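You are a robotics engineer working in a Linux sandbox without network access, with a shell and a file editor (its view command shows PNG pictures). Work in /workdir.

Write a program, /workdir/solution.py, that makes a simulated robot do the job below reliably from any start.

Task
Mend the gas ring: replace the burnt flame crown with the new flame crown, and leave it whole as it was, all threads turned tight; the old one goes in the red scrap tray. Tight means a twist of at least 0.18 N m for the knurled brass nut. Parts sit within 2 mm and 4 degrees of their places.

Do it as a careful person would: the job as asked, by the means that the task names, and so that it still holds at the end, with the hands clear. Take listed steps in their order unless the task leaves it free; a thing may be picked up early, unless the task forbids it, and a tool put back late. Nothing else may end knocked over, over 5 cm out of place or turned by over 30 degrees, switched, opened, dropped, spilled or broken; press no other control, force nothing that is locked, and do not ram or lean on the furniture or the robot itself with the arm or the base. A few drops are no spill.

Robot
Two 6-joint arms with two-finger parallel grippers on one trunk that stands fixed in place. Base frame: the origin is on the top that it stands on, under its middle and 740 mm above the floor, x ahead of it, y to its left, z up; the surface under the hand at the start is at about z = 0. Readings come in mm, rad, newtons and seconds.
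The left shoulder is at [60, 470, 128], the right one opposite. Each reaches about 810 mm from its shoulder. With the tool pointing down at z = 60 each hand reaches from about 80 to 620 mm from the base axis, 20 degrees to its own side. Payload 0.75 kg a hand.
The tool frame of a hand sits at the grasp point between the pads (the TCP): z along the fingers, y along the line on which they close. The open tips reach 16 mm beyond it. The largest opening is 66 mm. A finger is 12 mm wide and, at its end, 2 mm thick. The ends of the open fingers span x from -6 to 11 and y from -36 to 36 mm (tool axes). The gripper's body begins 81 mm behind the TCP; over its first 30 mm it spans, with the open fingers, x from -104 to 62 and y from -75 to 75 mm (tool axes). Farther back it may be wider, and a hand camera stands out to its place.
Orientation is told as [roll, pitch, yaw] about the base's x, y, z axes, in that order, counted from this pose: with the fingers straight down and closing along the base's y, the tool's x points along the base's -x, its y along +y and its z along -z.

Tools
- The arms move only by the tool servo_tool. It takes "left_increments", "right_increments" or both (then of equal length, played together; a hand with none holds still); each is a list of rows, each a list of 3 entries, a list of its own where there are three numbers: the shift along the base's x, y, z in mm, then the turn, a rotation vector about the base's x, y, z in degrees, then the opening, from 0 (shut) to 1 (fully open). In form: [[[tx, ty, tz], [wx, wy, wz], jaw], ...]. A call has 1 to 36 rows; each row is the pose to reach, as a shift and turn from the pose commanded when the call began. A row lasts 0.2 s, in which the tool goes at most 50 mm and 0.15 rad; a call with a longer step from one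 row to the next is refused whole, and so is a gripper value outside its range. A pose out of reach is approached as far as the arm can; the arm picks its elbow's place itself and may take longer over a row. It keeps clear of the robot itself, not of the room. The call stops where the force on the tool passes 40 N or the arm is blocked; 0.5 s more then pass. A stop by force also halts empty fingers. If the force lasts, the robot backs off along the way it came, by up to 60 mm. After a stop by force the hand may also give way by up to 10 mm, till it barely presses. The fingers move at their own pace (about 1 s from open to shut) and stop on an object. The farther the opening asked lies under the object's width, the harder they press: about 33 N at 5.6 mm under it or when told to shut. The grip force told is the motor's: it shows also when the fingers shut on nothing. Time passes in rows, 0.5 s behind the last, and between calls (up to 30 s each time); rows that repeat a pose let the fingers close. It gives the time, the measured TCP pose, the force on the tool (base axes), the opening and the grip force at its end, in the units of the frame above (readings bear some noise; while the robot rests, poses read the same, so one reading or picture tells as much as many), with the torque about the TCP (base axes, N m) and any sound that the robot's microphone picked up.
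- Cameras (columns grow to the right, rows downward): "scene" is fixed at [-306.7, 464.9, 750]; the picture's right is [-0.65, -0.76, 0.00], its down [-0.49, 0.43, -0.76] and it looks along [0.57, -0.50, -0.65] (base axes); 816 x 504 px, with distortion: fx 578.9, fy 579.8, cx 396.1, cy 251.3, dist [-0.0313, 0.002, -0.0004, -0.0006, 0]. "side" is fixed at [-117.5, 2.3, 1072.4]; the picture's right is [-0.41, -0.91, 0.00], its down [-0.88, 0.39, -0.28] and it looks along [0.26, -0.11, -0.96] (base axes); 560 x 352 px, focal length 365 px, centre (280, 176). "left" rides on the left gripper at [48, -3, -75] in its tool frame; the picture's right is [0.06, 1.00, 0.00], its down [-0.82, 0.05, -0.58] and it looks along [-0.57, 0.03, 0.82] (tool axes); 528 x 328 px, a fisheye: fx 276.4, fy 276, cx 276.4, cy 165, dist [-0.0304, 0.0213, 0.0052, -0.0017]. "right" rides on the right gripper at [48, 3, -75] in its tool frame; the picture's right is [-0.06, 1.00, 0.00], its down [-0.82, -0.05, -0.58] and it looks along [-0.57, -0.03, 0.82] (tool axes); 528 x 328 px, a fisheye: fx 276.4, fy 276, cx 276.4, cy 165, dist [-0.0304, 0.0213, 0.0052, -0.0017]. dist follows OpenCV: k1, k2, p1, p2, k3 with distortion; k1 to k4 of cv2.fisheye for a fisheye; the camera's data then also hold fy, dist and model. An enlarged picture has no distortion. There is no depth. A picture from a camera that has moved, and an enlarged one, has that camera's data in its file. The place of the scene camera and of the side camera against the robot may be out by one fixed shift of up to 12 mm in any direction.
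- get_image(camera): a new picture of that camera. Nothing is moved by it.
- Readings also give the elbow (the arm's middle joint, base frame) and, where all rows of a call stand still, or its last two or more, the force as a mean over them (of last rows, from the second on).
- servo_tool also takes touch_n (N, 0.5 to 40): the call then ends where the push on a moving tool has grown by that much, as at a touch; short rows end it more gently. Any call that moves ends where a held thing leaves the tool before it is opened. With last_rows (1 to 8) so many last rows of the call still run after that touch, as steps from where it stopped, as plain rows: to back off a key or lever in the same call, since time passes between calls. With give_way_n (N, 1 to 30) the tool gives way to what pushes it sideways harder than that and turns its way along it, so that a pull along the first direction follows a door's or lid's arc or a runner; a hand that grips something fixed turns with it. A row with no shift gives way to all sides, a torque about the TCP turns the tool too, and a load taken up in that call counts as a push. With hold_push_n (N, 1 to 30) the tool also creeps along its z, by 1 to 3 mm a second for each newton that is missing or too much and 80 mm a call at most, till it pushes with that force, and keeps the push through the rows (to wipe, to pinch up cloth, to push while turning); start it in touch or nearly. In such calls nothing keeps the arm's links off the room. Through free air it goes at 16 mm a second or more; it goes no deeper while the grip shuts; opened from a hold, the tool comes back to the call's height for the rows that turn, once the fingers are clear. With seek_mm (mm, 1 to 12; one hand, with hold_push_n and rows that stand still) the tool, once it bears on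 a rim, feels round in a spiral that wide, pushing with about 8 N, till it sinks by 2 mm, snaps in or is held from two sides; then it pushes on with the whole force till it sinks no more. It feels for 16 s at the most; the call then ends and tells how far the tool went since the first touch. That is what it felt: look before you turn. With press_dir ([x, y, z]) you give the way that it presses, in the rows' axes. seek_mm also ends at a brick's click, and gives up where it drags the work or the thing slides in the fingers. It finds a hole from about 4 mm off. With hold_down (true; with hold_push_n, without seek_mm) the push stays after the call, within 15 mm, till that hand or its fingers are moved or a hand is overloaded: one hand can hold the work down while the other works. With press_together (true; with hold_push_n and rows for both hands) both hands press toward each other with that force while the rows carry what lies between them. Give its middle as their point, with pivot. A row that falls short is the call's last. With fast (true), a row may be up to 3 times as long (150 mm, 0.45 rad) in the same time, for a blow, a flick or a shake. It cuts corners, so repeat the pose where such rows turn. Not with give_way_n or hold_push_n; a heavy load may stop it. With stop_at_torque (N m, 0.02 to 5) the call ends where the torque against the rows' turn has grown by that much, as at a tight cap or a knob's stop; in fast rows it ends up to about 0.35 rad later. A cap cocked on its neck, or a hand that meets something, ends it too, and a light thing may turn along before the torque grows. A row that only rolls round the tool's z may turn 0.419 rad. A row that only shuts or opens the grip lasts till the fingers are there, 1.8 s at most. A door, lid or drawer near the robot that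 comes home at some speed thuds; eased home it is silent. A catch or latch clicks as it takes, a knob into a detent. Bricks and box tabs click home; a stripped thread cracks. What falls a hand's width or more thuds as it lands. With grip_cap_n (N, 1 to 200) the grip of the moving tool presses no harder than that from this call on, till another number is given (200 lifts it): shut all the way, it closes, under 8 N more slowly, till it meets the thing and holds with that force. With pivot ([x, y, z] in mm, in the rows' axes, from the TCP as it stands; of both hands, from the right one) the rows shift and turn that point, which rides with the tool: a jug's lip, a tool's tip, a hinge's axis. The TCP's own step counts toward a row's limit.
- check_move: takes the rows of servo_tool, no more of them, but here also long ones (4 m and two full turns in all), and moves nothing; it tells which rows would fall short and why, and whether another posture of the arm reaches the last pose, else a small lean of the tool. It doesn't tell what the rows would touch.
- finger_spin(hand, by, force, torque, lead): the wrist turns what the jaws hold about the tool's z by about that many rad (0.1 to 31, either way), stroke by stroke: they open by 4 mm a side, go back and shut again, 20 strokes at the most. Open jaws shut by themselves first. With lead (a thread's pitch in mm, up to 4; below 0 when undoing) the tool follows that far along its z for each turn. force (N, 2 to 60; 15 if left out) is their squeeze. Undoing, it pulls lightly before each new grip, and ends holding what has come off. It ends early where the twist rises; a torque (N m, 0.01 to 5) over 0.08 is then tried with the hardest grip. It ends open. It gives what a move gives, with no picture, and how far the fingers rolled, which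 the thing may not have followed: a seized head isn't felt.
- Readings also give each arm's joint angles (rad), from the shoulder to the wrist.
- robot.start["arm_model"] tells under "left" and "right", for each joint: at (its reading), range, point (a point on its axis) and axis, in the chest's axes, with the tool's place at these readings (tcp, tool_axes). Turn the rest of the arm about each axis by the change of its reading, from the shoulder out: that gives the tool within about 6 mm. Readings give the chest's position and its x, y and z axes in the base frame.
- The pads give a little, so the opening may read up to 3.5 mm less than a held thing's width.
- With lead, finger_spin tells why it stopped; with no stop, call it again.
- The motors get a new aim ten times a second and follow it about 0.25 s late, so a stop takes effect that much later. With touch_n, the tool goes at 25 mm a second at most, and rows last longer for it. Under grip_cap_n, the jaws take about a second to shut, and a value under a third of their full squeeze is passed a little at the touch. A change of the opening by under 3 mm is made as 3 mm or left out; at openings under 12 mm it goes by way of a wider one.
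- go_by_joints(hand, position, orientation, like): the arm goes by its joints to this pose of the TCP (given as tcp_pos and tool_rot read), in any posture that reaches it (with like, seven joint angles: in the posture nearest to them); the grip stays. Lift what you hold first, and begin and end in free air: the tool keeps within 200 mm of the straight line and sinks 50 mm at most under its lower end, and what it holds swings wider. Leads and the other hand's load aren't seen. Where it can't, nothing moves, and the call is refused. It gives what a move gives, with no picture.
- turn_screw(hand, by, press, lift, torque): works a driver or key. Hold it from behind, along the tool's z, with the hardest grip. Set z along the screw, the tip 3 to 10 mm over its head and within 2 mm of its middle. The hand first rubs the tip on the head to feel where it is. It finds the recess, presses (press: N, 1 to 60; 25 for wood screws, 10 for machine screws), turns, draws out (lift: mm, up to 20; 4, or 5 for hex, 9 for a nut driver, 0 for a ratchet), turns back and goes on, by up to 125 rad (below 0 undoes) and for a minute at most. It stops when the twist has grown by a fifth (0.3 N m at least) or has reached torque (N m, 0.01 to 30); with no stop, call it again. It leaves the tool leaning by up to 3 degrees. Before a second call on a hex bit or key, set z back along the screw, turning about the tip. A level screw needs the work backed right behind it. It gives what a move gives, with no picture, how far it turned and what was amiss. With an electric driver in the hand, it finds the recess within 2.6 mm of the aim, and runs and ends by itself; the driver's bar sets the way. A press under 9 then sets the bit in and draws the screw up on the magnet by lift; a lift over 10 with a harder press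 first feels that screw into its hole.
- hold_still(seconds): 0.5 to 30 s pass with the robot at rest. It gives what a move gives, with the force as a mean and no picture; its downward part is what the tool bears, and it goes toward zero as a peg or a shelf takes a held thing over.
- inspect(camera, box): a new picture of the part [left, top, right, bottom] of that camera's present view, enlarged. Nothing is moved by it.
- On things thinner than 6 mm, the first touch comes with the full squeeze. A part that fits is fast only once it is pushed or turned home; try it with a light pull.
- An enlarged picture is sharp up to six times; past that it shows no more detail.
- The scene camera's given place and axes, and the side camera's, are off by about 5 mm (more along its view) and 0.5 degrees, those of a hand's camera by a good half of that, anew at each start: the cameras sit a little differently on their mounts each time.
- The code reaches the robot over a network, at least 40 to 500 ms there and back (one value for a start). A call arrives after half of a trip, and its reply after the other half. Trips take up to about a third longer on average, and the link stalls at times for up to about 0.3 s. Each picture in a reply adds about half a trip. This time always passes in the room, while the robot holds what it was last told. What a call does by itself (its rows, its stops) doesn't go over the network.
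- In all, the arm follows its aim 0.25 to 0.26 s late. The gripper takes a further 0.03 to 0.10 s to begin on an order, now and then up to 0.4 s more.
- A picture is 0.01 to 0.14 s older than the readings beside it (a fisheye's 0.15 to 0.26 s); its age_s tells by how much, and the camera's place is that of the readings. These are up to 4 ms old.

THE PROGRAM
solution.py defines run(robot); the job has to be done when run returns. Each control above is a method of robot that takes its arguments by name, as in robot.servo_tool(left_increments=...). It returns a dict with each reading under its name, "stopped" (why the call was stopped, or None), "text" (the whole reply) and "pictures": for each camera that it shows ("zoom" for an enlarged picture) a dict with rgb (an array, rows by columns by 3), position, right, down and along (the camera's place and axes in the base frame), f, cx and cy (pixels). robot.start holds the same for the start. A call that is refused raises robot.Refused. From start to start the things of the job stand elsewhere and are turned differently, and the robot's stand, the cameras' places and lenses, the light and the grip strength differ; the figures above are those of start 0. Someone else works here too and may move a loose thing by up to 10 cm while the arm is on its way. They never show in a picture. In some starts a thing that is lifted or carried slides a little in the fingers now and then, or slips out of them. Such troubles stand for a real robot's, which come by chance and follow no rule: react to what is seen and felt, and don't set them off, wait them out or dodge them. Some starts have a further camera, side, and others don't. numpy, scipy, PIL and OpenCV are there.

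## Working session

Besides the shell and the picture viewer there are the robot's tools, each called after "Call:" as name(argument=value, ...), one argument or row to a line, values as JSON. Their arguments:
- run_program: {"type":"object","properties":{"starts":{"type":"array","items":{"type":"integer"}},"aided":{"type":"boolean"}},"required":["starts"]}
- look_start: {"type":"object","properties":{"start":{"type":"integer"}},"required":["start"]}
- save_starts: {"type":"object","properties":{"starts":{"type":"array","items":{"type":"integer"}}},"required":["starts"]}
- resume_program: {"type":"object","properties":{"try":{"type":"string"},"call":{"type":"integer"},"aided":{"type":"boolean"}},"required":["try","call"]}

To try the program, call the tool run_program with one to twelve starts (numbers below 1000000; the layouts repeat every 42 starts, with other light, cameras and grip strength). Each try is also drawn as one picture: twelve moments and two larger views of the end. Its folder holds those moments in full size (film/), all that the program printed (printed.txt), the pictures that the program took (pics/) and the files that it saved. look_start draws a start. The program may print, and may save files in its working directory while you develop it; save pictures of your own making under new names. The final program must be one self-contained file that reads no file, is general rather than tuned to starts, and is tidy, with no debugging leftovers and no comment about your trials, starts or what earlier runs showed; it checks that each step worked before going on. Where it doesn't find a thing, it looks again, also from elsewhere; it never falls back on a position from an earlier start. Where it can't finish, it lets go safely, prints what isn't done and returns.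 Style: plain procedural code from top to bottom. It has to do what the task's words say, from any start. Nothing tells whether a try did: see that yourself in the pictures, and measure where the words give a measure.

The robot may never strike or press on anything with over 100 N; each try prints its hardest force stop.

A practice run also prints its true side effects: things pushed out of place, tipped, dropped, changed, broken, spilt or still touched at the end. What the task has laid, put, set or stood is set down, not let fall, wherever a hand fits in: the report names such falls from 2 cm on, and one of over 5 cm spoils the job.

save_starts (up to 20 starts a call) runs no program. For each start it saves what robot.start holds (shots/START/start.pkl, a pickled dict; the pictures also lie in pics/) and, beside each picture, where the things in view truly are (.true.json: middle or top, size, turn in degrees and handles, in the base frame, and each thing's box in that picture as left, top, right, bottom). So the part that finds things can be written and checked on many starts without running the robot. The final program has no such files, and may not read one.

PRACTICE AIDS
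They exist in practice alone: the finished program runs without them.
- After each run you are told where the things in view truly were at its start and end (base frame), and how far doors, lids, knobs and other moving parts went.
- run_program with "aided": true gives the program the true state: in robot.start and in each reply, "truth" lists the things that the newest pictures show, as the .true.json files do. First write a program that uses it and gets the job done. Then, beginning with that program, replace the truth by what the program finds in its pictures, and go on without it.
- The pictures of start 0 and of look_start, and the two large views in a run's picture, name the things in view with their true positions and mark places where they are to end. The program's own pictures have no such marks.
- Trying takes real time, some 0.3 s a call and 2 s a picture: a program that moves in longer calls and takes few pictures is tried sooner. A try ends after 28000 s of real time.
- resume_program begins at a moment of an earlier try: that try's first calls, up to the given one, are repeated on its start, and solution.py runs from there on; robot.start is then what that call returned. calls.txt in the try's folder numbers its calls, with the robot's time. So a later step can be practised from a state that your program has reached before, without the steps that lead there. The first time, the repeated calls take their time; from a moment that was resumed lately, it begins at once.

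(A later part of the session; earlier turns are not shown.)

```bash
cd /workdir/dev && wc -l p?.py && cat build.sh && grep -n "^def " p?.py
```

```text
  113 p1.py
   61 p2.py
  188 p3.py
  199 p4.py
  276 p5.py
  468 p6.py
 1305 total
#!/bin/bash
cd /workdir; cat dev/p1.py dev/p2.py dev/p3.py dev/p4.py dev/p5.py dev/p6.py > dev/prog.py
cat dev/prog.py "$@" > solution.py; python3 -c "
import ast;ast.parse(open('solution.py').read())"; wc -l dev/prog.py
python3 dev/lint.py dev/prog.py
p1.py:17:def pose(position=(0, 0, 0), turn=(0, 0, 0)):
p1.py:25:def inv(frame):
p1.py:29:def carry(frame, points):
p1.py:34:def gap(start, end):
p1.py:40:def moved(frame, step):
p1.py:47:def at_height(frame, height):
p1.py:51:def yaw_of(frame):
p1.py:55:def tilt_of(frame):
p1.py:59:def upright(frame, height=0):
p1.py:64:def unit(vectors):
p1.py:74:def skin(rings, paint):
p1.py:90:def lathe(profile, paint, sides=32, frame=np.eye(4)):
p1.py:97:def ribs(outline, width, paint, angles):
p1.py:106:def joined(*shapes):
p1.py:110:def placed(shape, frame):
p2.py:3:def base_shape():
p2.py:19:def support_shape():
p2.py:25:def crown_shape(paint, tooth_paint):
p2.py:32:def tray_shape():
p2.py:39:def finger_shape(width):
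p3.py:4:def as_view(picture):
p3.py:18:def project(view, points):
p3.py:25:def rays(view, pixels):
p3.py:32:def sample(picture, pixels):
p3.py:36:def tint(rgb):
p3.py:42:def first_hits(view, scene, pixels):
p3.py:65:def outline(view, shape, frame, others, spacing=6):
p3.py:89:def edge_candidates(view, pixels, normals, paint, reach):
p3.py:110:def fit(views, shape, guess, others, slack, reaches=(16, 7, 4), start=None):
p3.py:141:def on_plane(view, pixels, height):
p3.py:147:def sweep(view, shape, guess, radius, yaws):
p3.py:181:def likeliest(scored, count, apart=0):
p4.py:16:def require(condition, trouble):
p4.py:21:def require_found(job, name, condition, trouble='is not where it was'):
p4.py:28:def polar(job, hand, frame):
p4.py:34:def tool_pose(job, hand):
p4.py:42:def where(job, name):
p4.py:49:def note(job, name, body, frame):
p4.py:54:def lose(job, name):
p4.py:61:def load(job, body):
p4.py:66:def known(job, name):
p4.py:70:def servo(job, hand, steps, **stops):
p4.py:80:def grips(job, hand, name):
p4.py:84:def push(job, hand):
p4.py:89:def set_jaw(job, hand, width):
p4.py:94:def within_reach(job, hand, tool):
p4.py:101:def glide(job, hand, target):
p4.py:117:def swing(job, hand, shift):
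p4.py:126:def settle(job, hand, target, within):
p4.py:145:def travel(job, hand, target):
p4.py:158:def aimed(job, hand, point, roll=0, lean=0):
p4.py:164:def hover(tool):
p4.py:169:def strain(job, hand, tool):
p4.py:176:def roll_of(job, hand, tool):
p4.py:180:def effort(job, hand, tool):
p4.py:186:def easiest(job, hand, tools):
p4.py:190:def park(job, hand):
p4.py:195:def use(job, hand):
p5.py:8:def take_view(job, camera, box=None):
p5.py:17:def fixed_views(job):
p5.py:21:def best_fit(results):
p5.py:25:def find_mount(job, hand):
p5.py:37:def over_seat(job, name):
p5.py:41:def centred(job, name):
p5.py:45:def seated(job, name):
p5.py:51:def things(job, *names):
p5.py:56:def surroundings(job, *names):
p5.py:62:def assembly(job, name, without=()):
p5.py:69:def askew(name, frame):
p5.py:74:def countersunk(view, frame):
p5.py:82:def trim_arm(job, hand, frame):
p5.py:91:def turns(name, limit=180):
p5.py:97:def locate(job, views, name, places, radius):
p5.py:106:def follow(job, views, name, rises):
p5.py:117:def see_part(job, views, name):
p5.py:130:def see_body(job, hand, views, name, radius, loose):
p5.py:151:def observe(job, hand, name=None, radius=30):
p5.py:166:def paint_seen(view, points):
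p5.py:176:def blobs(view, name):
p5.py:189:def postures(name, place):
p5.py:195:def slants(name, place):
p5.py:202:def best_quarter(job, views, frame):
p5.py:209:def note_found(job, views, name, frame):
p5.py:219:def spot(job, camera, name):
p5.py:240:def spot_near(job, name, centre, rolls):
p5.py:258:def search(job, name):
p6.py:12:def choose_arm(job, *names):
p6.py:18:def grip_pose(job, hand, name, roll=0, lean=0):
p6.py:28:def obstacles(job, name):
p6.py:34:def hand_room(tool, opening, points):
p6.py:43:def crowding(job, name, tools, views):
p6.py:52:def way_out(job, name):
p6.py:62:def choose_way(job, hand, name, goal, views):
p6.py:85:def reach_round(job, hand, name, goal):
p6.py:107:def take_hold(job, hand, name):
p6.py:112:def lift(job, hand, name):
p6.py:131:def sink(job, hand, target, free):
p6.py:143:def let_go(job, hand, name, body):
p6.py:152:def carry_pose(job, hand, name, frame):
p6.py:158:def free_spot(job, hand, name, taken):
p6.py:170:def bare_spot(job, hand, name):
p6.py:190:def set_down(job, hand, name, goal):
p6.py:205:def tip_over(job, hand, name):
p6.py:218:def seat_pose(job, hand, name, above=0):
p6.py:224:def put_on(job, hand, name):
p6.py:249:def roll_wrist(job, hand, angle, shift=(0, 0, 0), pace=22, **stops):
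p6.py:255:def find_roll_axis(job, hand, end):
p6.py:266:def wind_up(job, hand, roll):
p6.py:278:def grip_nut(job, hand, aside=0, above=3.2):
p6.py:287:def stroke(job, hand, sense, shift, pace=22, **stops):
p6.py:296:def twist_steps(job, hand, angle, count):
p6.py:305:def wrench(job, hand, sense):
p6.py:316:def unscrew(job, hand):
p6.py:333:def tighten(job, hand):
p6.py:341:def screw_on(job, hand):
p6.py:363:def arrived(job, name, goal):
p6.py:370:def pick_up(job, name, goal):
p6.py:383:def put_away(job, name, goal):
p6.py:393:def bring(job, name, goal):
p6.py:411:def back_off(job):
p6.py:422:def manage(job, name, goal):
p6.py:435:def clear_hands(job):
p6.py:448:def mend(job):
p6.py:459:def run(robot):
```

```bash
cd /workdir/dev && cat p6.py
```

```text
# ---------------------------------------------------------------- picking and placing

ENTRY = {'support': 6, 'new crown': 8, 'cap': 21, 'nut': 6}
PAD_MIDDLE = 2
HAND_OUTLINE = [(x, y * side, z) for side in (-1, 1) for x, y, z in
                ((0, 60, 0), (-20, 85, -28), (20, 85, -28), (-80, 35, -85), (-115, 30, -85), (70, 25, -65))]
LEANS = np.arange(-30, 41, 10)
WORK_AREA = np.mgrid[60:331:10, -400:401:10, 0:1].reshape(3, -1).T


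def choose_arm(job, *names):
    """The hand that is nearer to the farthest of these things."""
    frames = [where(job, name) for name in names if name != 'table']
    return min(HANDS, key=lambda hand: max(polar(job, hand, frame)[0] for frame in frames))


def grip_pose(job, hand, name, roll=0, lean=0):
    """Where the tool has to be to take a thing: the support by one of its ribs, a round part across its middle."""
    frame = where(job, name)
    if name == 'support':
        return frame @ pose(turn=roll * UP) @ pose((33, 0, 36)) @ DOWN
    dip = max(abs(lean) / 12 - 5 * np.hypot(*frame[:2, 2]), 0)  # of a leaning fingertip's corner
    tips = frame[:3, 3] + (frame[:3, 2] - UP) * HEIGHT[name] / 2 + UP * (1.2 + WIDTH[name] / 40 + dip)
    return aimed(job, hand, tips, roll, lean) @ pose((-PAD_MIDDLE, 0, 0))


def obstacles(job, name):
    """Points along the edges of all known things but the named one."""
    ends = np.concatenate([carry(frame, shape['edges'][:, :2]) for shape, frame in things(job, name)])
    return 3 * np.unique(np.rint(np.linspace(ends[:, 0], ends[:, 1], 9).reshape(-1, 3) / 3), axis=0)


def hand_room(tool, opening, points):
    """How near the points come to the hand, which is taken as boxes: middle x, half length, half width, lower end."""
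    x, y, z = carry(inv(tool), points).T
    boxes = [(2, 7, opening / 2 + 6, TIP), (0, 12, opening / 2 + 13, 2), (0, 17, opening / 2 + 20, -12),
             (0, 21, opening / 2 + 42, -25), (35, 35, 25, -60), (-58, 58, 35, -81)]
    return min(np.max([abs(x - middle) - length, abs(y) - width, z - end], 0).min()
               for middle, length, width, end in boxes)


def crowding(job, name, tools, views):
    """A cost for each pose: for having the hand near known things, or where no view shows bare table behind it."""
    points = obstacles(job, name)
    room = np.array([hand_room(tool, WIDTH[name] + 14, points) for tool in tools])
    outlines = np.array([carry(tool, HAND_OUTLINE) for tool in tools])
    unseen = np.all([paint_seen(view, outlines) != TABLE for view in views], 0)
    return 30 * np.maximum(15 - room, 0) + 20 * unseen.sum(1)


def way_out(job, name):
    """The least shift that takes a part on the table out from under other things."""
    place = where(job, name)[:3, 3]
    if job['on'][name] != 'table' or place[2] > 15:
        return np.zeros(3)
    shifts = np.mgrid[-56:57:4, -56:57:4, 0:1].reshape(3, -1).T
    room = KDTree(obstacles(job, name)[:, :2]).query((place + shifts)[:, :2])[0] - RADIUS[name]
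    return shifts[np.argmin(np.linalg.norm(shifts, axis=1) + 3 * np.maximum(10 - room, 0))]


def choose_way(job, hand, name, goal, views):
    """A roll and a lean that are easy here and at the goal, grip squarely, leave the hand room and haven't failed."""
    tilt = tilt_of(where(job, name))
    leans = [0] if name == 'support' or 75 < tilt < 120 else LEANS if tilt < 90 else [-30]
    ways = [(roll, lean) for roll in (QUARTERS if name == 'support' else ROLLS) for lean in leans]
    tools = np.array([grip_pose(job, hand, name, *way) for way in ways])
    holds = DOWN @ inv(tools) @ where(job, name)
    cost = np.array([effort(job, hand, tool) + 5000 * max(abs(hold[1, 2]) - 0.1, 0) + 5 * tilt_of(hold)
                     + 150 * sum(np.linalg.norm(gap(tool, failed)) < 25 for failed in job['failed grips'])
                     for tool, hold in zip(tools, holds)])
    if goal != 'table':
        there = np.array([effort(job, hand, aimed(job, hand, where(job, goal)[:3, 3], *way)) for way in ways])
        cost += np.resize(there.reshape(-1, len(leans)).min(0), len(ways))
    outward = tools[:, :2, 3] - where(job, job['on'][name])[:2, 3]
    if job['on'][name] == 'table':
        cost += crowding(job, name, tools, views)
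    elif name == 'support':
        cost += 100 * np.maximum(28 - np.linalg.norm(outward, axis=1), 0)  # a rib that ends over the nut
    else:
        cost += 10 * abs(np.sum(tools[:, :2, 1] * outward, 1))  # on base or tray there is most room along the rim
    return ways[np.argmin(cost)]


def reach_round(job, hand, name, goal):
    """Bring the open fingers round a thing, looking again on the way down, and shut them."""
    use(job, hand)
    views = fixed_views(job)
    job['jaw'][hand] = 1.0
    for radius in (110, 30):
        way = choose_way(job, hand, name, goal, views)
        travel(job, hand, hover(grip_pose(job, hand, name, *way)))
        observe(job, hand, name, radius)
    job['failed grips'].append(grip_pose(job, hand, name, *way))  # till it holds
    settle(job, hand, moved(grip_pose(job, hand, name, *way), 26 * UP), 2)
    observe(job, hand, name)
    job['jaw'][hand] = min((WIDTH[name] + 14) / FULL_OPENING, 1.0)
    settle(job, hand, moved(grip_pose(job, hand, name, *way), 14 * UP), 1)
    glide(job, hand, moved(grip_pose(job, hand, name, *way), 5 * UP))
    settle(job, hand, grip_pose(job, hand, name, *way), 1)
    observe(job, hand, name)
    settle(job, hand, grip_pose(job, hand, name, *way), 0.8)
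    take_hold(job, hand, name)
    job['failed grips'].clear()


def take_hold(job, hand, name):
    set_jaw(job, hand, 0)
    require(grips(job, hand, name), f'the fingers did not close on the {name}')


def lift(job, hand, name):
    """Draw a gripped part out from under other things and straight up, in short steps till it is clear."""
    body, shift = job['on'][name], way_out(job, name)
    note(job, name, hand, where(job, name))
    if shift.any():
        settle(job, hand, moved(tool_pose(job, hand), shift + 3 * UP), 3)
    start, frame = tool_pose(job, hand), where(job, name)
    for _ in range(14):
        error = gap(tool_pose(job, hand), start)
        if error[2] < -20:
            break
        servo(job, hand, [np.r_[5 * UP, 0, 0, 0] + swing(job, hand, error[:3] * [0.7, 0.7, 0])])
        if push(job, hand) < -11:
            sink(job, hand, start, 99)
            note(job, name, body, frame)
            require(False, f'the {name} does not come off')
    settle(job, hand, at_height(start, CARRY_HEIGHT), 4)


def sink(job, hand, target, free):
    """Lower the tool in short steps till it bears on something, steering while it is `free` mm above the target."""
    start = max(job['reading'][hand + '_wrist_force'][2], 1.5)
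    for _ in range(30):
        error = gap(tool_pose(job, hand), target)
        steer = swing(job, hand, error[:3] * [0.8, 0.8, 0]) * (-error[2] > free)
        servo(job, hand, [np.r_[-2.5 * UP, 0, 0, 0] + steer])
        if job['reading'][hand + '_wrist_force'][2] > start + 5:
            break
    return tool_pose(job, hand)[2, 3] - target[2, 3]


def let_go(job, hand, name, body):
    """Leave a part that bears on something."""
    note(job, name, body, where(job, name))
    servo(job, hand, [np.r_[4 * UP, 0, 0, 0]])
    set_jaw(job, hand, WIDTH[name] + 14)
    settle(job, hand, moved(tool_pose(job, hand), 35 * UP), 4)
    set_jaw(job, hand, FULL_OPENING)


def carry_pose(job, hand, name, frame):
    """The easiest tool pose that has the held part at a pose; a round part may be turned about its axis."""
    angles = [0] if name == 'support' else range(0, 360, 15)
    return easiest(job, hand, [frame @ pose(turn=angle * UP) @ inv(job['pose'][name]) for angle in angles])


def free_spot(job, hand, name, taken):
    """A place on the table near the base and in easy reach, away from all known things and the points taken."""
    base = where(job, 'base')
    blocks = [(where(job, other)[:3, 3], RADIUS[other]) for other in load(job, 'table')]
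    blocks += [(carry(base, (140, 0, 0)), 35), (np.zeros(3), 105)] + [(point, 0) for point in taken]
    room = np.min([np.linalg.norm(WORK_AREA - centre, axis=1) - radius for centre, radius in blocks], 0)
    reach = np.linalg.norm((WORK_AREA - job['shoulder'][hand])[:, :2], axis=1)
    cramped = np.maximum(max(RADIUS[name], 35) + 30 - room, 0) + abs(reach - np.clip(reach, 235, 480))
    shifts = WORK_AREA - base[:3, 3]
    return moved(base, shifts[np.argmin(np.linalg.norm(shifts, axis=1) + 20 * cramped)])


def bare_spot(job, hand, name):
    """Carry a part over a free place that hasn't been tried yet, and see that nothing has come to lie there."""
    taken = list(job['places tried'])
    ticks = np.arange(-RADIUS[name] - 20, RADIUS[name] + 21, CELL)
    square = np.dstack(np.meshgrid(ticks, ticks, 0))
    for _ in range(4):
        frame = free_spot(job, hand, name, taken)
        tool = carry_pose(job, hand, name, frame)
        travel(job, hand, at_height(tool if tilt_of(tool) > 125 else aimed(job, hand, frame[:3, 3]), CARRY_HEIGHT))
        view, grid = observe(job, hand)[0], carry(frame, square)
        odd = np.isin(paint_seen(view, grid), list(COLOUR.values())) & (np.linalg.norm(square, axis=2) < ticks[-1])
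        odd[odd] = first_hits(view, surroundings(job), project(view, grid[odd]))[1] == TABLE
        odd = cv2.erode(np.uint8(odd), np.ones((2, 2))) > 0
        if odd.sum() < 12:
            job['places tried'].append(frame[:3, 3])
            return frame
        taken += list(grid[odd])
    require(False, 'there is no free place on the table')


def set_down(job, hand, name, goal):
    if goal == 'tray':
        travel(job, hand, hover(carry_pose(job, hand, name, where(job, goal))))
        observe(job, hand, goal, 110)
        travel(job, hand, carry_pose(job, hand, name, moved(where(job, goal), 45 * UP)))
        observe(job, hand, goal)
        frame = moved(where(job, goal), 4 * UP)
    else:
        frame = bare_spot(job, hand, name)
    target = carry_pose(job, hand, name, frame)
    settle(job, hand, moved(target, 14 * UP), 3)
    require(abs(sink(job, hand, target, 99)) < 12, f'the {name} does not come down flat')
    let_go(job, hand, name, goal)


def tip_over(job, hand, name):
    """Set a part down leaning so far that it tips onto its next side. A sideways lean keeps the wrist bent."""
    place = bare_spot(job, hand, name)[:3, 3]
    tools = [aimed(job, hand, place + 12 * UP, roll, 42) for roll in ROLLS if 60 <= abs(roll) <= 120]
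    cost = crowding(job, name, tools, fixed_views(job)) + [effort(job, hand, tool) for tool in tools]
    target = tools[np.argmin(cost)]
    travel(job, hand, moved(target, 16 * UP))
    sink(job, hand, target, 99)
    let_go(job, hand, name, 'table')
    lose(job, name)
    search(job, name)


def seat_pose(job, hand, name, above=0):
    """The tool pose that has the held part so far above where it comes to rest on the base."""
    height = SEAT[name] + THREAD * (name == 'nut') + above
    return carry_pose(job, hand, name, where(job, 'base') @ pose(height * UP))


def put_on(job, hand, name):
    """Line a part up over its seat by sight and lower it; where it lands on an edge, lift it and line it up anew."""
    for radius in (110, 30):
        travel(job, hand, at_height(seat_pose(job, hand, name), CARRY_HEIGHT))
        observe(job, hand, 'base', radius)
    for _ in range(5):
        for above, within in ((14, 1.5), (5, 0.8)):
            settle(job, hand, seat_pose(job, hand, name, ENTRY[name] + above), within)
            observe(job, hand, 'base')
        settle(job, hand, seat_pose(job, hand, name, ENTRY[name] + 3), 0.4)
        sink(job, hand, seat_pose(job, hand, name), ENTRY[name] - 2)
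        observe(job, hand, 'base')
        if abs(gap(tool_pose(job, hand), seat_pose(job, hand, name))[2]) < 2:
            let_go(job, hand, name, 'base')
            return
        servo(job, hand, [np.r_[15 * UP, 0, 0, 0]])
    require(False, f'the {name} does not go into its seat')

# ---------------------------------------------------------------- turning the nut

STROKE = 300
CLEAR_OF_NUT = 38
TIGHT = 0.18


def roll_wrist(job, hand, angle, shift=(0, 0, 0), pace=22, **stops):
    """Turn the last joint alone; a positive angle is anticlockwise from above."""
    axis = job['roll axis'][hand]
    servo(job, hand, np.linspace(0, np.r_[shift, axis * angle], int(abs(angle) / pace) + 2)[1:], **stops)


def find_roll_axis(job, hand, end):
    """The sagging tool isn't where it is commanded: learn the commanded axis from how free rolls wobble."""
    job['roll axis'][hand] = -tool_pose(job, hand)[:3, 2]
    for roll, gain, pace in ((-end, 1, 8), (0, 1, 22), (end, 0.5, 22)):
        before = tool_pose(job, hand)
        roll_wrist(job, hand, roll - roll_of(job, hand, before), pace=pace)
        after = tool_pose(job, hand)
        turn = (after @ inv(before))[:3, :3] - np.eye(3)
        job['roll axis'][hand] = unit(job['roll axis'][hand] - gain * np.linalg.pinv(turn, 0.1) @ turn @ after[:3, 2])


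def wind_up(job, hand, roll):
    """Bring the hand over the nut with its wrist rolled to where a stroke begins."""
    use(job, hand)
    for radius in (110, 30):
        travel(job, hand, at_height(grip_pose(job, hand, 'nut'), CARRY_HEIGHT))
        observe(job, hand, 'nut', radius)
    settle(job, hand, at_height(grip_pose(job, hand, 'nut'), 125), 2)
    find_roll_axis(job, hand, roll)
    set_jaw(job, hand, CLEAR_OF_NUT)
    settle(job, hand, aimed(job, hand, where(job, 'nut')[:3, 3] + 20 * UP, roll), 2)


def grip_nut(job, hand, aside=0, above=3.2):
    """Centre the open fingers on the nut at the wrist's present roll, and shut them."""
    observe(job, hand, 'nut')
    require(seated(job, 'nut'), 'the nut is not on its stud')
    roll = roll_of(job, hand, tool_pose(job, hand))
    settle(job, hand, aimed(job, hand, where(job, 'nut')[:3, 3] + above * UP, roll) @ pose((-aside, 0, 0)), 0.9)
    take_hold(job, hand, 'nut')


def stroke(job, hand, sense, shift, pace=22, **stops):
    """One long turn of the gripped nut. Returns a shift against its drift for the next, and whether it stopped."""
    before = tool_pose(job, hand)
    roll_wrist(job, hand, sense * STROKE, shift, pace, **stops)
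    drift, stopped = gap(before, tool_pose(job, hand))[:3], job['reading']['stopped']
    set_jaw(job, hand, CLEAR_OF_NUT)
    return shift - drift * [0.5, 0.5, 0], stopped


def twist_steps(job, hand, angle, count):
    """Roll in short steps while the fingers keep their hold: the torque (N m) against each step."""
    twists = []
    while len(twists) < count and job['reading'][hand + '_width'] > 23:
        roll_wrist(job, hand, angle)
        twists.append(np.sign(angle) * np.dot(job['reading'][hand + '_moment'], tool_pose(job, hand)[:3, 2]))
    return twists


def wrench(job, hand, sense):
    """A short, hard turn with the nut in the middle of the pads: the twist it bore, less the wrist's friction."""
    friction = np.mean(twist_steps(job, hand, 1.5 * sense, 4))
    grip_nut(job, hand, 1.5)
    height = tool_pose(job, hand)[2, 3]
    twists = twist_steps(job, hand, 2.5 * sense, 13)
    set_jaw(job, hand, CLEAR_OF_NUT)
    settle(job, hand, at_height(tool_pose(job, hand), height + 1.5), 1.5)  # the arm sags toward the cap as it turns
    return np.convolve(twists + [0], np.ones(3) / 3).max() - friction


def unscrew(job, hand):
    """Undo the nut stroke by stroke till it is seen at the top of its thread, and take a fresh grip on it."""
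    wind_up(job, hand, -STROKE / 2)
    if over_seat(job, 'nut') < 1.5:
        wrench(job, hand, 1)
    shift = 0.8 * UP
    for _ in range(12):
        roll_wrist(job, hand, -STROKE / 2 - roll_of(job, hand, tool_pose(job, hand)), shift * [-1, -1, 0])
        grip_nut(job, hand)
        shift, _ = stroke(job, hand, 1, shift)
        if over_seat(job, 'nut') > THREAD - 0.4:
            break
    roll_wrist(job, hand, -STROKE / 2)
    grip_nut(job, hand, PAD_MIDDLE, 1.5)
    require(over_seat(job, 'nut') > THREAD - 1.5, 'the nut does not come loose')


def tighten(job, hand):
    """Wrench the seated nut with fresh grips till it has borne clearly more than the twist that is asked."""
    twists = []
    while len(twists) < 7 and sum(twist > TIGHT + 0.03 for twist in twists) < 3:
        twists.append(wrench(job, hand, -1))
    require(sorted(twists)[-2] > TIGHT, f'the nut bore only {max(twists):.2f} N m')


def screw_on(job, hand):
    """Run the nut down stroke by stroke till it is felt and seen on the cap, and tighten it."""
    wind_up(job, hand, STROKE / 2)
    shift = -0.8 * UP
    for _ in range(16):
        grip_nut(job, hand)
        shift, stopped = stroke(job, hand, -1, shift, 22 if over_seat(job, 'nut') > 2 else 9, stop_at_torque=0.12)
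        if not stopped:
            roll_wrist(job, hand, STROKE, shift * [-1, -1, 0])
            continue
        wind_up(job, hand, STROKE / 2)
        observe(job, hand, 'nut')
        if over_seat(job, 'nut') < 1.2:
            return tighten(job, hand)
    require(False, 'the nut does not run down its thread')

# ---------------------------------------------------------------- the job

STEPS = [('support', 'table'), ('nut', 'table'), ('cap', 'table'), ('old crown', 'tray'),
         ('new crown', 'base'), ('cap', 'base'), ('nut', 'base'), ('support', 'base')]


def arrived(job, name, goal):
    frame = job['pose'][name]
    if goal == 'base':
        return seated(job, name) and (name != 'support' or np.hypot(*frame[:2, 3]) < 1.4 and abs(yaw_of(frame)) < 2.5)
    return job['on'][name] == goal and (name in ('nut', 'cap') or frame[2, 3] < 9)


def pick_up(job, name, goal):
    """Take a part from wherever it lies; one that is overturned, so that it can be tipped over afterwards."""
    hand = choose_arm(job, name, goal)
    x, y, z = carry(inv(where(job, 'base')) @ where(job, name), HEIGHT[name] / 2 * UP)
    require_found(job, name, z > 40 or np.hypot(x, y) > 85, 'seems to lie under the ring, out of reach')
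    if name == 'nut' and seated(job, name):
        unscrew(job, hand)
    else:
        reach_round(job, hand, name, goal)
        require(name != 'nut' or not seated(job, name), 'the nut is still on its thread')
    lift(job, hand, name)


def put_away(job, name, goal):
    hand = job['on'][name]
    if tilt_of(DOWN @ job['pose'][name]) > 60:
        tip_over(job, hand, name)
    elif goal == 'base':
        put_on(job, hand, name)
    else:
        set_down(job, hand, name, goal)


def bring(job, name, goal):
    """One step of the job, from wherever the part is now."""
    for hand in HANDS:
        if hand not in job['mount']:
            park(job, hand)
            find_mount(job, hand)
    for thing in ('base', 'tray', 'new crown', name):
        search(job, thing)
    if not arrived(job, name, goal):
        if job['on'][name] not in HANDS:
            pick_up(job, name, goal)
        put_away(job, name, goal)
        observe(job, job['busy'], name)
        require(arrived(job, name, goal), f'the {name} does not lie right')
    if (name, goal) == ('nut', 'base'):
        screw_on(job, choose_arm(job, name))


def back_off(job):
    """After a trouble: open the fingers unless they carry something, and rise."""
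    for hand in HANDS:
        if not load(job, hand):
            set_jaw(job, hand, job['reading'][hand + '_width'] + 10)
        tool = tool_pose(job, hand)
        glide(job, hand, at_height(tool, max(tool[2, 3], CARRY_HEIGHT)))
        if not load(job, hand):
            set_jaw(job, hand, FULL_OPENING)


def manage(job, name, goal):
    """Try a step a few times, backing off after each trouble. Tells whether it is done."""
    for attempt in range(10):
        try:
            if attempt:
                back_off(job)
            bring(job, name, goal)
            return True
        except (RuntimeError, job['robot'].Refused) as trouble:
            print(f'Bringing the {name} to the {goal}: {trouble}.')
    return False


def clear_hands(job):
    """Set down what is still held, and take the arm away from the work."""
    for _ in range(3):
        try:
            back_off(job)
            for name in load(job, job['busy']):
                put_away(job, name, 'table')
            return use(job, None)
        except (RuntimeError, job['robot'].Refused) as trouble:
            print(f'Clearing the hands: {trouble}.')
    print('Not done: the hands are not clear.')


def mend(job):
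    steps = list(STEPS)
    while steps and manage(job, *steps[0]):
        del steps[0]
    clear_hands(job)
    for name, goal in steps:
        print(f'Not done: bringing the {name} to the {goal}.')
    if not steps:
        print('The gas ring is mended.')


def run(robot):
    chest = np.array(robot.start['chest position'])
    stack = ('old crown', 'cap', 'nut', 'support')
    job = {'robot': robot, 'reading': robot.start, 'busy': None, 'jaw': dict.fromkeys(HANDS, 1.0),
           'shoulder': {hand: chest + robot.start['arm_model'][hand]['point'][1] for hand in HANDS},
           'mount': {}, 'trim': {hand: np.zeros((2, 3)) for hand in HANDS}, 'roll axis': dict.fromkeys(HANDS, UP),
           'fixed cameras': [camera for camera in ('side', 'scene') if camera in robot.start['pictures']],
           'lost': {'base', 'tray', 'new crown'}, 'just lost': None, 'places tried': [], 'failed grips': [],
           'on': dict.fromkeys(stack, 'base'), 'pose': {name: pose(SEAT[name] * UP) for name in stack}}
    mend(job)
```

```bash
cd /workdir/dev && cat p4.py
```

```text
# ---------------------------------------------------------------- moving the arms

HANDS = ('left', 'right')
DOWN = np.diag([-1.0, 1, -1, 1])
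UP = np.array([0.0, 0, 1])
TIP = 16
HAND_LENGTH = 200
REACH = 592
CARRY_HEIGHT = 135
FULL_OPENING = 66
LANE = 335
ROLLS = np.arange(-150, 151, 15)


def require(condition, trouble):
    if not condition:
        raise RuntimeError(trouble)


def require_found(job, name, condition, trouble='is not where it was'):
    """As require(), and the thing counts as lost so that it is searched for."""
    if not condition:
        lose(job, name)
    require(condition, f'the {name} {trouble}')


def polar(job, hand, frame):
    """Distance (mm) and bearing (degrees) of a pose from the arm's upright axis."""
    x, y = frame[:2, 3] - job['shoulder'][hand][:2]
    return np.hypot(x, y), np.degrees(np.arctan2(y, x))


def tool_pose(job, hand):
    """The tool's reading, corrected by what the hand's camera has shown of its height and tilt."""
    frame = pose(job['reading'][hand + '_tcp_pos'])
    frame[:3, :3] = Rotation.from_euler('xyz', job['reading'][hand + '_tool_rot']).as_matrix()
    swing = pose(turn=(0, 0, polar(job, hand, frame)[1]))
    return moved(frame @ DOWN, carry(swing, job['trim'][hand]).ravel())


def where(job, name):
    """The pose of a hand or a thing in the robot's frame. A thing's pose is kept relative to what it is on."""
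    if name in HANDS:
        return tool_pose(job, name)
    return np.eye(4) if name == 'table' else where(job, job['on'][name]) @ job['pose'][name]


def note(job, name, body, frame):
    job['on'][name], job['pose'][name] = body, inv(where(job, body)) @ frame
    job['lost'].discard(name)


def lose(job, name):
    """Keep no more of a thing than the place on the table round which to look for it."""
    note(job, name, 'table', upright(where(job, name)))
    job['lost'].add(name)
    job['just lost'] = name


def load(job, body):
    """What is on a thing or in a hand."""
    return [name for name in job['on'] if job['on'][name] == body]


def known(job, name):
    return name not in SHAPE or name not in job['lost'] and known(job, job['on'][name])


def servo(job, hand, steps, **stops):
    """Play a list of gap() steps, each counted from the present command, and let the arm come to rest."""
    rows = [[[float(x) for x in step[:3]], [float(x) for x in step[3:]], job['jaw'][hand]] for step in steps]
    job['reading'] = job['robot'].servo_tool(**{hand + '_increments': rows + rows[-1:] * 2}, **stops)
    job['roll axis'][hand] = carry(pose(turn=rows[-1][1]), job['roll axis'][hand])
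    for name in load(job, hand):
        require_found(job, name, grips(job, hand, name), 'slipped out of the fingers')
    require(stops or not job['reading']['stopped'], job['reading']['stopped'])


def grips(job, hand, name):
    return -4 < job['reading'][hand + '_width'] - WIDTH[name] < 3


def push(job, hand):
    """The upward force on the tool (N), with the joints' friction in it."""
    return job['reading'].get(hand + '_mean force', job['reading'][hand + '_wrist_force'])[2]


def set_jaw(job, hand, width):
    job['jaw'][hand] = min(width / FULL_OPENING, 1.0)
    servo(job, hand, np.zeros((1, 6)))


def within_reach(job, hand, tool):
    """The pose, leant about its grasp point where the arm would else have to stretch out straight."""
    wrist = carry(tool, (0, 0, -HAND_LENGTH)) - job['shoulder'][hand]
    lean = np.degrees(max(np.linalg.norm(wrist) - REACH, 0) / HAND_LENGTH)
    return moved(tool, np.r_[0, 0, 0, lean * unit(np.cross(tool[:3, 2], wrist))])


def glide(job, hand, target):
    """One straight move to the target, without winding the wrist up."""
    start, target = tool_pose(job, hand), within_reach(job, hand, target)
    bearings = [polar(job, hand, frame)[1] for frame in (start, target)]
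    ends = [gap(DOWN, moved(frame, (0, 0, 0, 0, 0, -bearing))) for frame, bearing in zip((start, target), bearings)]
    shift, turn = np.linalg.norm((ends[1] - ends[0]).reshape(2, 3), axis=1)
    shares = [0]
    while shares[-1] < 1:
        distance = polar(job, hand, pose((ends[0] + shares[-1] * (ends[1] - ends[0]))[:3]))[0]
        shares.append(shares[-1] + 1 / max(shift / 25, (turn + np.degrees(shift / distance)) / 7.5, 1))
    path = [ends[0] + share / shares[-1] * (ends[1] - ends[0]) for share in shares]
    path = [pose(p[:3], (0, 0, polar(job, hand, pose(p[:3]))[1])) @ pose(turn=p[3:]) @ DOWN for p in path]
    for k in range(0, len(path) - 1, 30):
        servo(job, hand, [gap(path[k], frame) for frame in path[k + 1:k + 31]])


def swing(job, hand, shift):
    """A small shift made by wrist and shoulder alone, which stick far less than waist and elbow."""
    tool = tool_pose(job, hand)
    arm = (tool[:3, 3] - job['shoulder'][hand]) * [1, 1, 0]
    lift = np.dot(shift, tool[:3, 2]) / tool[2, 2] * UP
    turn = np.cross(tool[:3, 2], shift - lift) / HAND_LENGTH + np.cross(arm, lift) / (arm @ arm)
    return np.r_[shift, np.degrees(turn)]


def settle(job, hand, target, within):
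    """Take up the joints' give and friction till the tool reads within so many mm of the target."""
    target = within_reach(job, hand, target)
    for tries in range(24):
        if push(job, hand) > 6 and abs(gap(tool_pose(job, hand), target)[2]) < 3.5:
            target = moved(target, 0.8 * UP)  # it has touched down already
        error = gap(tool_pose(job, hand), target)
        allowed = within * max(tries / 7, 1)
        high = abs(error[2]) > allowed + 0.7
        require(abs(push(job, hand)) < 14, 'the hand met something')
        if np.abs(error[:3]).max() > allowed + 2.5 or np.linalg.norm(error[3:]) > 0.8 + allowed / 2:
            glide(job, hand, target)
        elif high or np.hypot(*error[:2]) > allowed:
            servo(job, hand, [swing(job, hand, np.r_[error[:2], high * (error[2] + 0.5 * np.sign(error[2]))])])
        else:
            return
    require(False, 'the hand did not get to its place')


def travel(job, hand, target):
    """Rise, cross above the things on the table and in front of those at its back, and come down to the target."""
    start = tool_pose(job, hand)
    if start[2, 3] < CARRY_HEIGHT - 10:
        settle(job, hand, at_height(start, CARRY_HEIGHT), 5)
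    start, above = (at_height(frame, max(frame[2, 3], CARRY_HEIGHT)) for frame in (start, target))
    for frame in (start, above):
        if frame[0, 3] > LANE and abs(above[1, 3] - start[1, 3]) > 100:
            glide(job, hand, moved(frame, (LANE - frame[0, 3], 0, 0)))
    glide(job, hand, above)
    settle(job, hand, target, 5)


def aimed(job, hand, point, roll=0, lean=0):
    """The tool with its fingertips at a point, rolled from the arm's own bearing and leaning away from its camera."""
    yaw = polar(job, hand, pose(point))[1] + roll
    return pose(point, (0, 0, yaw)) @ pose(turn=(0, -lean, 0)) @ DOWN @ pose((0, 0, -TIP))


def hover(tool):
    """The pose drawn back along the fingers to carrying height, so that the camera keeps its place in view."""
    return tool @ pose((CARRY_HEIGHT - tool[2, 3]) / min(tool[2, 2], -0.5) * UP)


def strain(job, hand, tool):
    """By how many mm the wrist is too far out, so close in that the elbow stands out, or too near the trunk."""
    x, y, z = carry(at_height(tool, CARRY_HEIGHT), (0, 0, -HAND_LENGTH)) - job['shoulder'][hand]
    from_trunk = min(np.hypot(*point[:2]) for point in carry(tool, [(-60, 0, -100), (50, 0, -100)]))
    return max(np.linalg.norm((x, y, z)) + 20 - REACH, 165 - np.hypot(x, abs(y) - 65), 105 - from_trunk, 0)


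def roll_of(job, hand, tool):
    return (yaw_of(tool @ DOWN) - polar(job, hand, tool)[1] + 180) % 360 - 180


def effort(job, hand, tool):
    """How awkward a pose is for the arm; of two like poses, the one nearer to the present roll is easier."""
    roll, present = roll_of(job, hand, tool), roll_of(job, hand, tool_pose(job, hand))
    return abs(roll) + 0.3 * abs(roll - present) + 10 * max(strain(job, hand, frame) for frame in (tool, hover(tool)))


def easiest(job, hand, tools):
    return min(tools, key=lambda tool: effort(job, hand, tool))


def park(job, hand):
    x, y, _ = job['shoulder'][hand]
    travel(job, hand, aimed(job, hand, (x + 200, y - 110 * np.sign(y), 250)))


def use(job, hand):
    """Get the other arm out of this one's way."""
    if job['busy'] not in (None, hand):
        park(job, job['busy'])
    job['busy'] = hand
```

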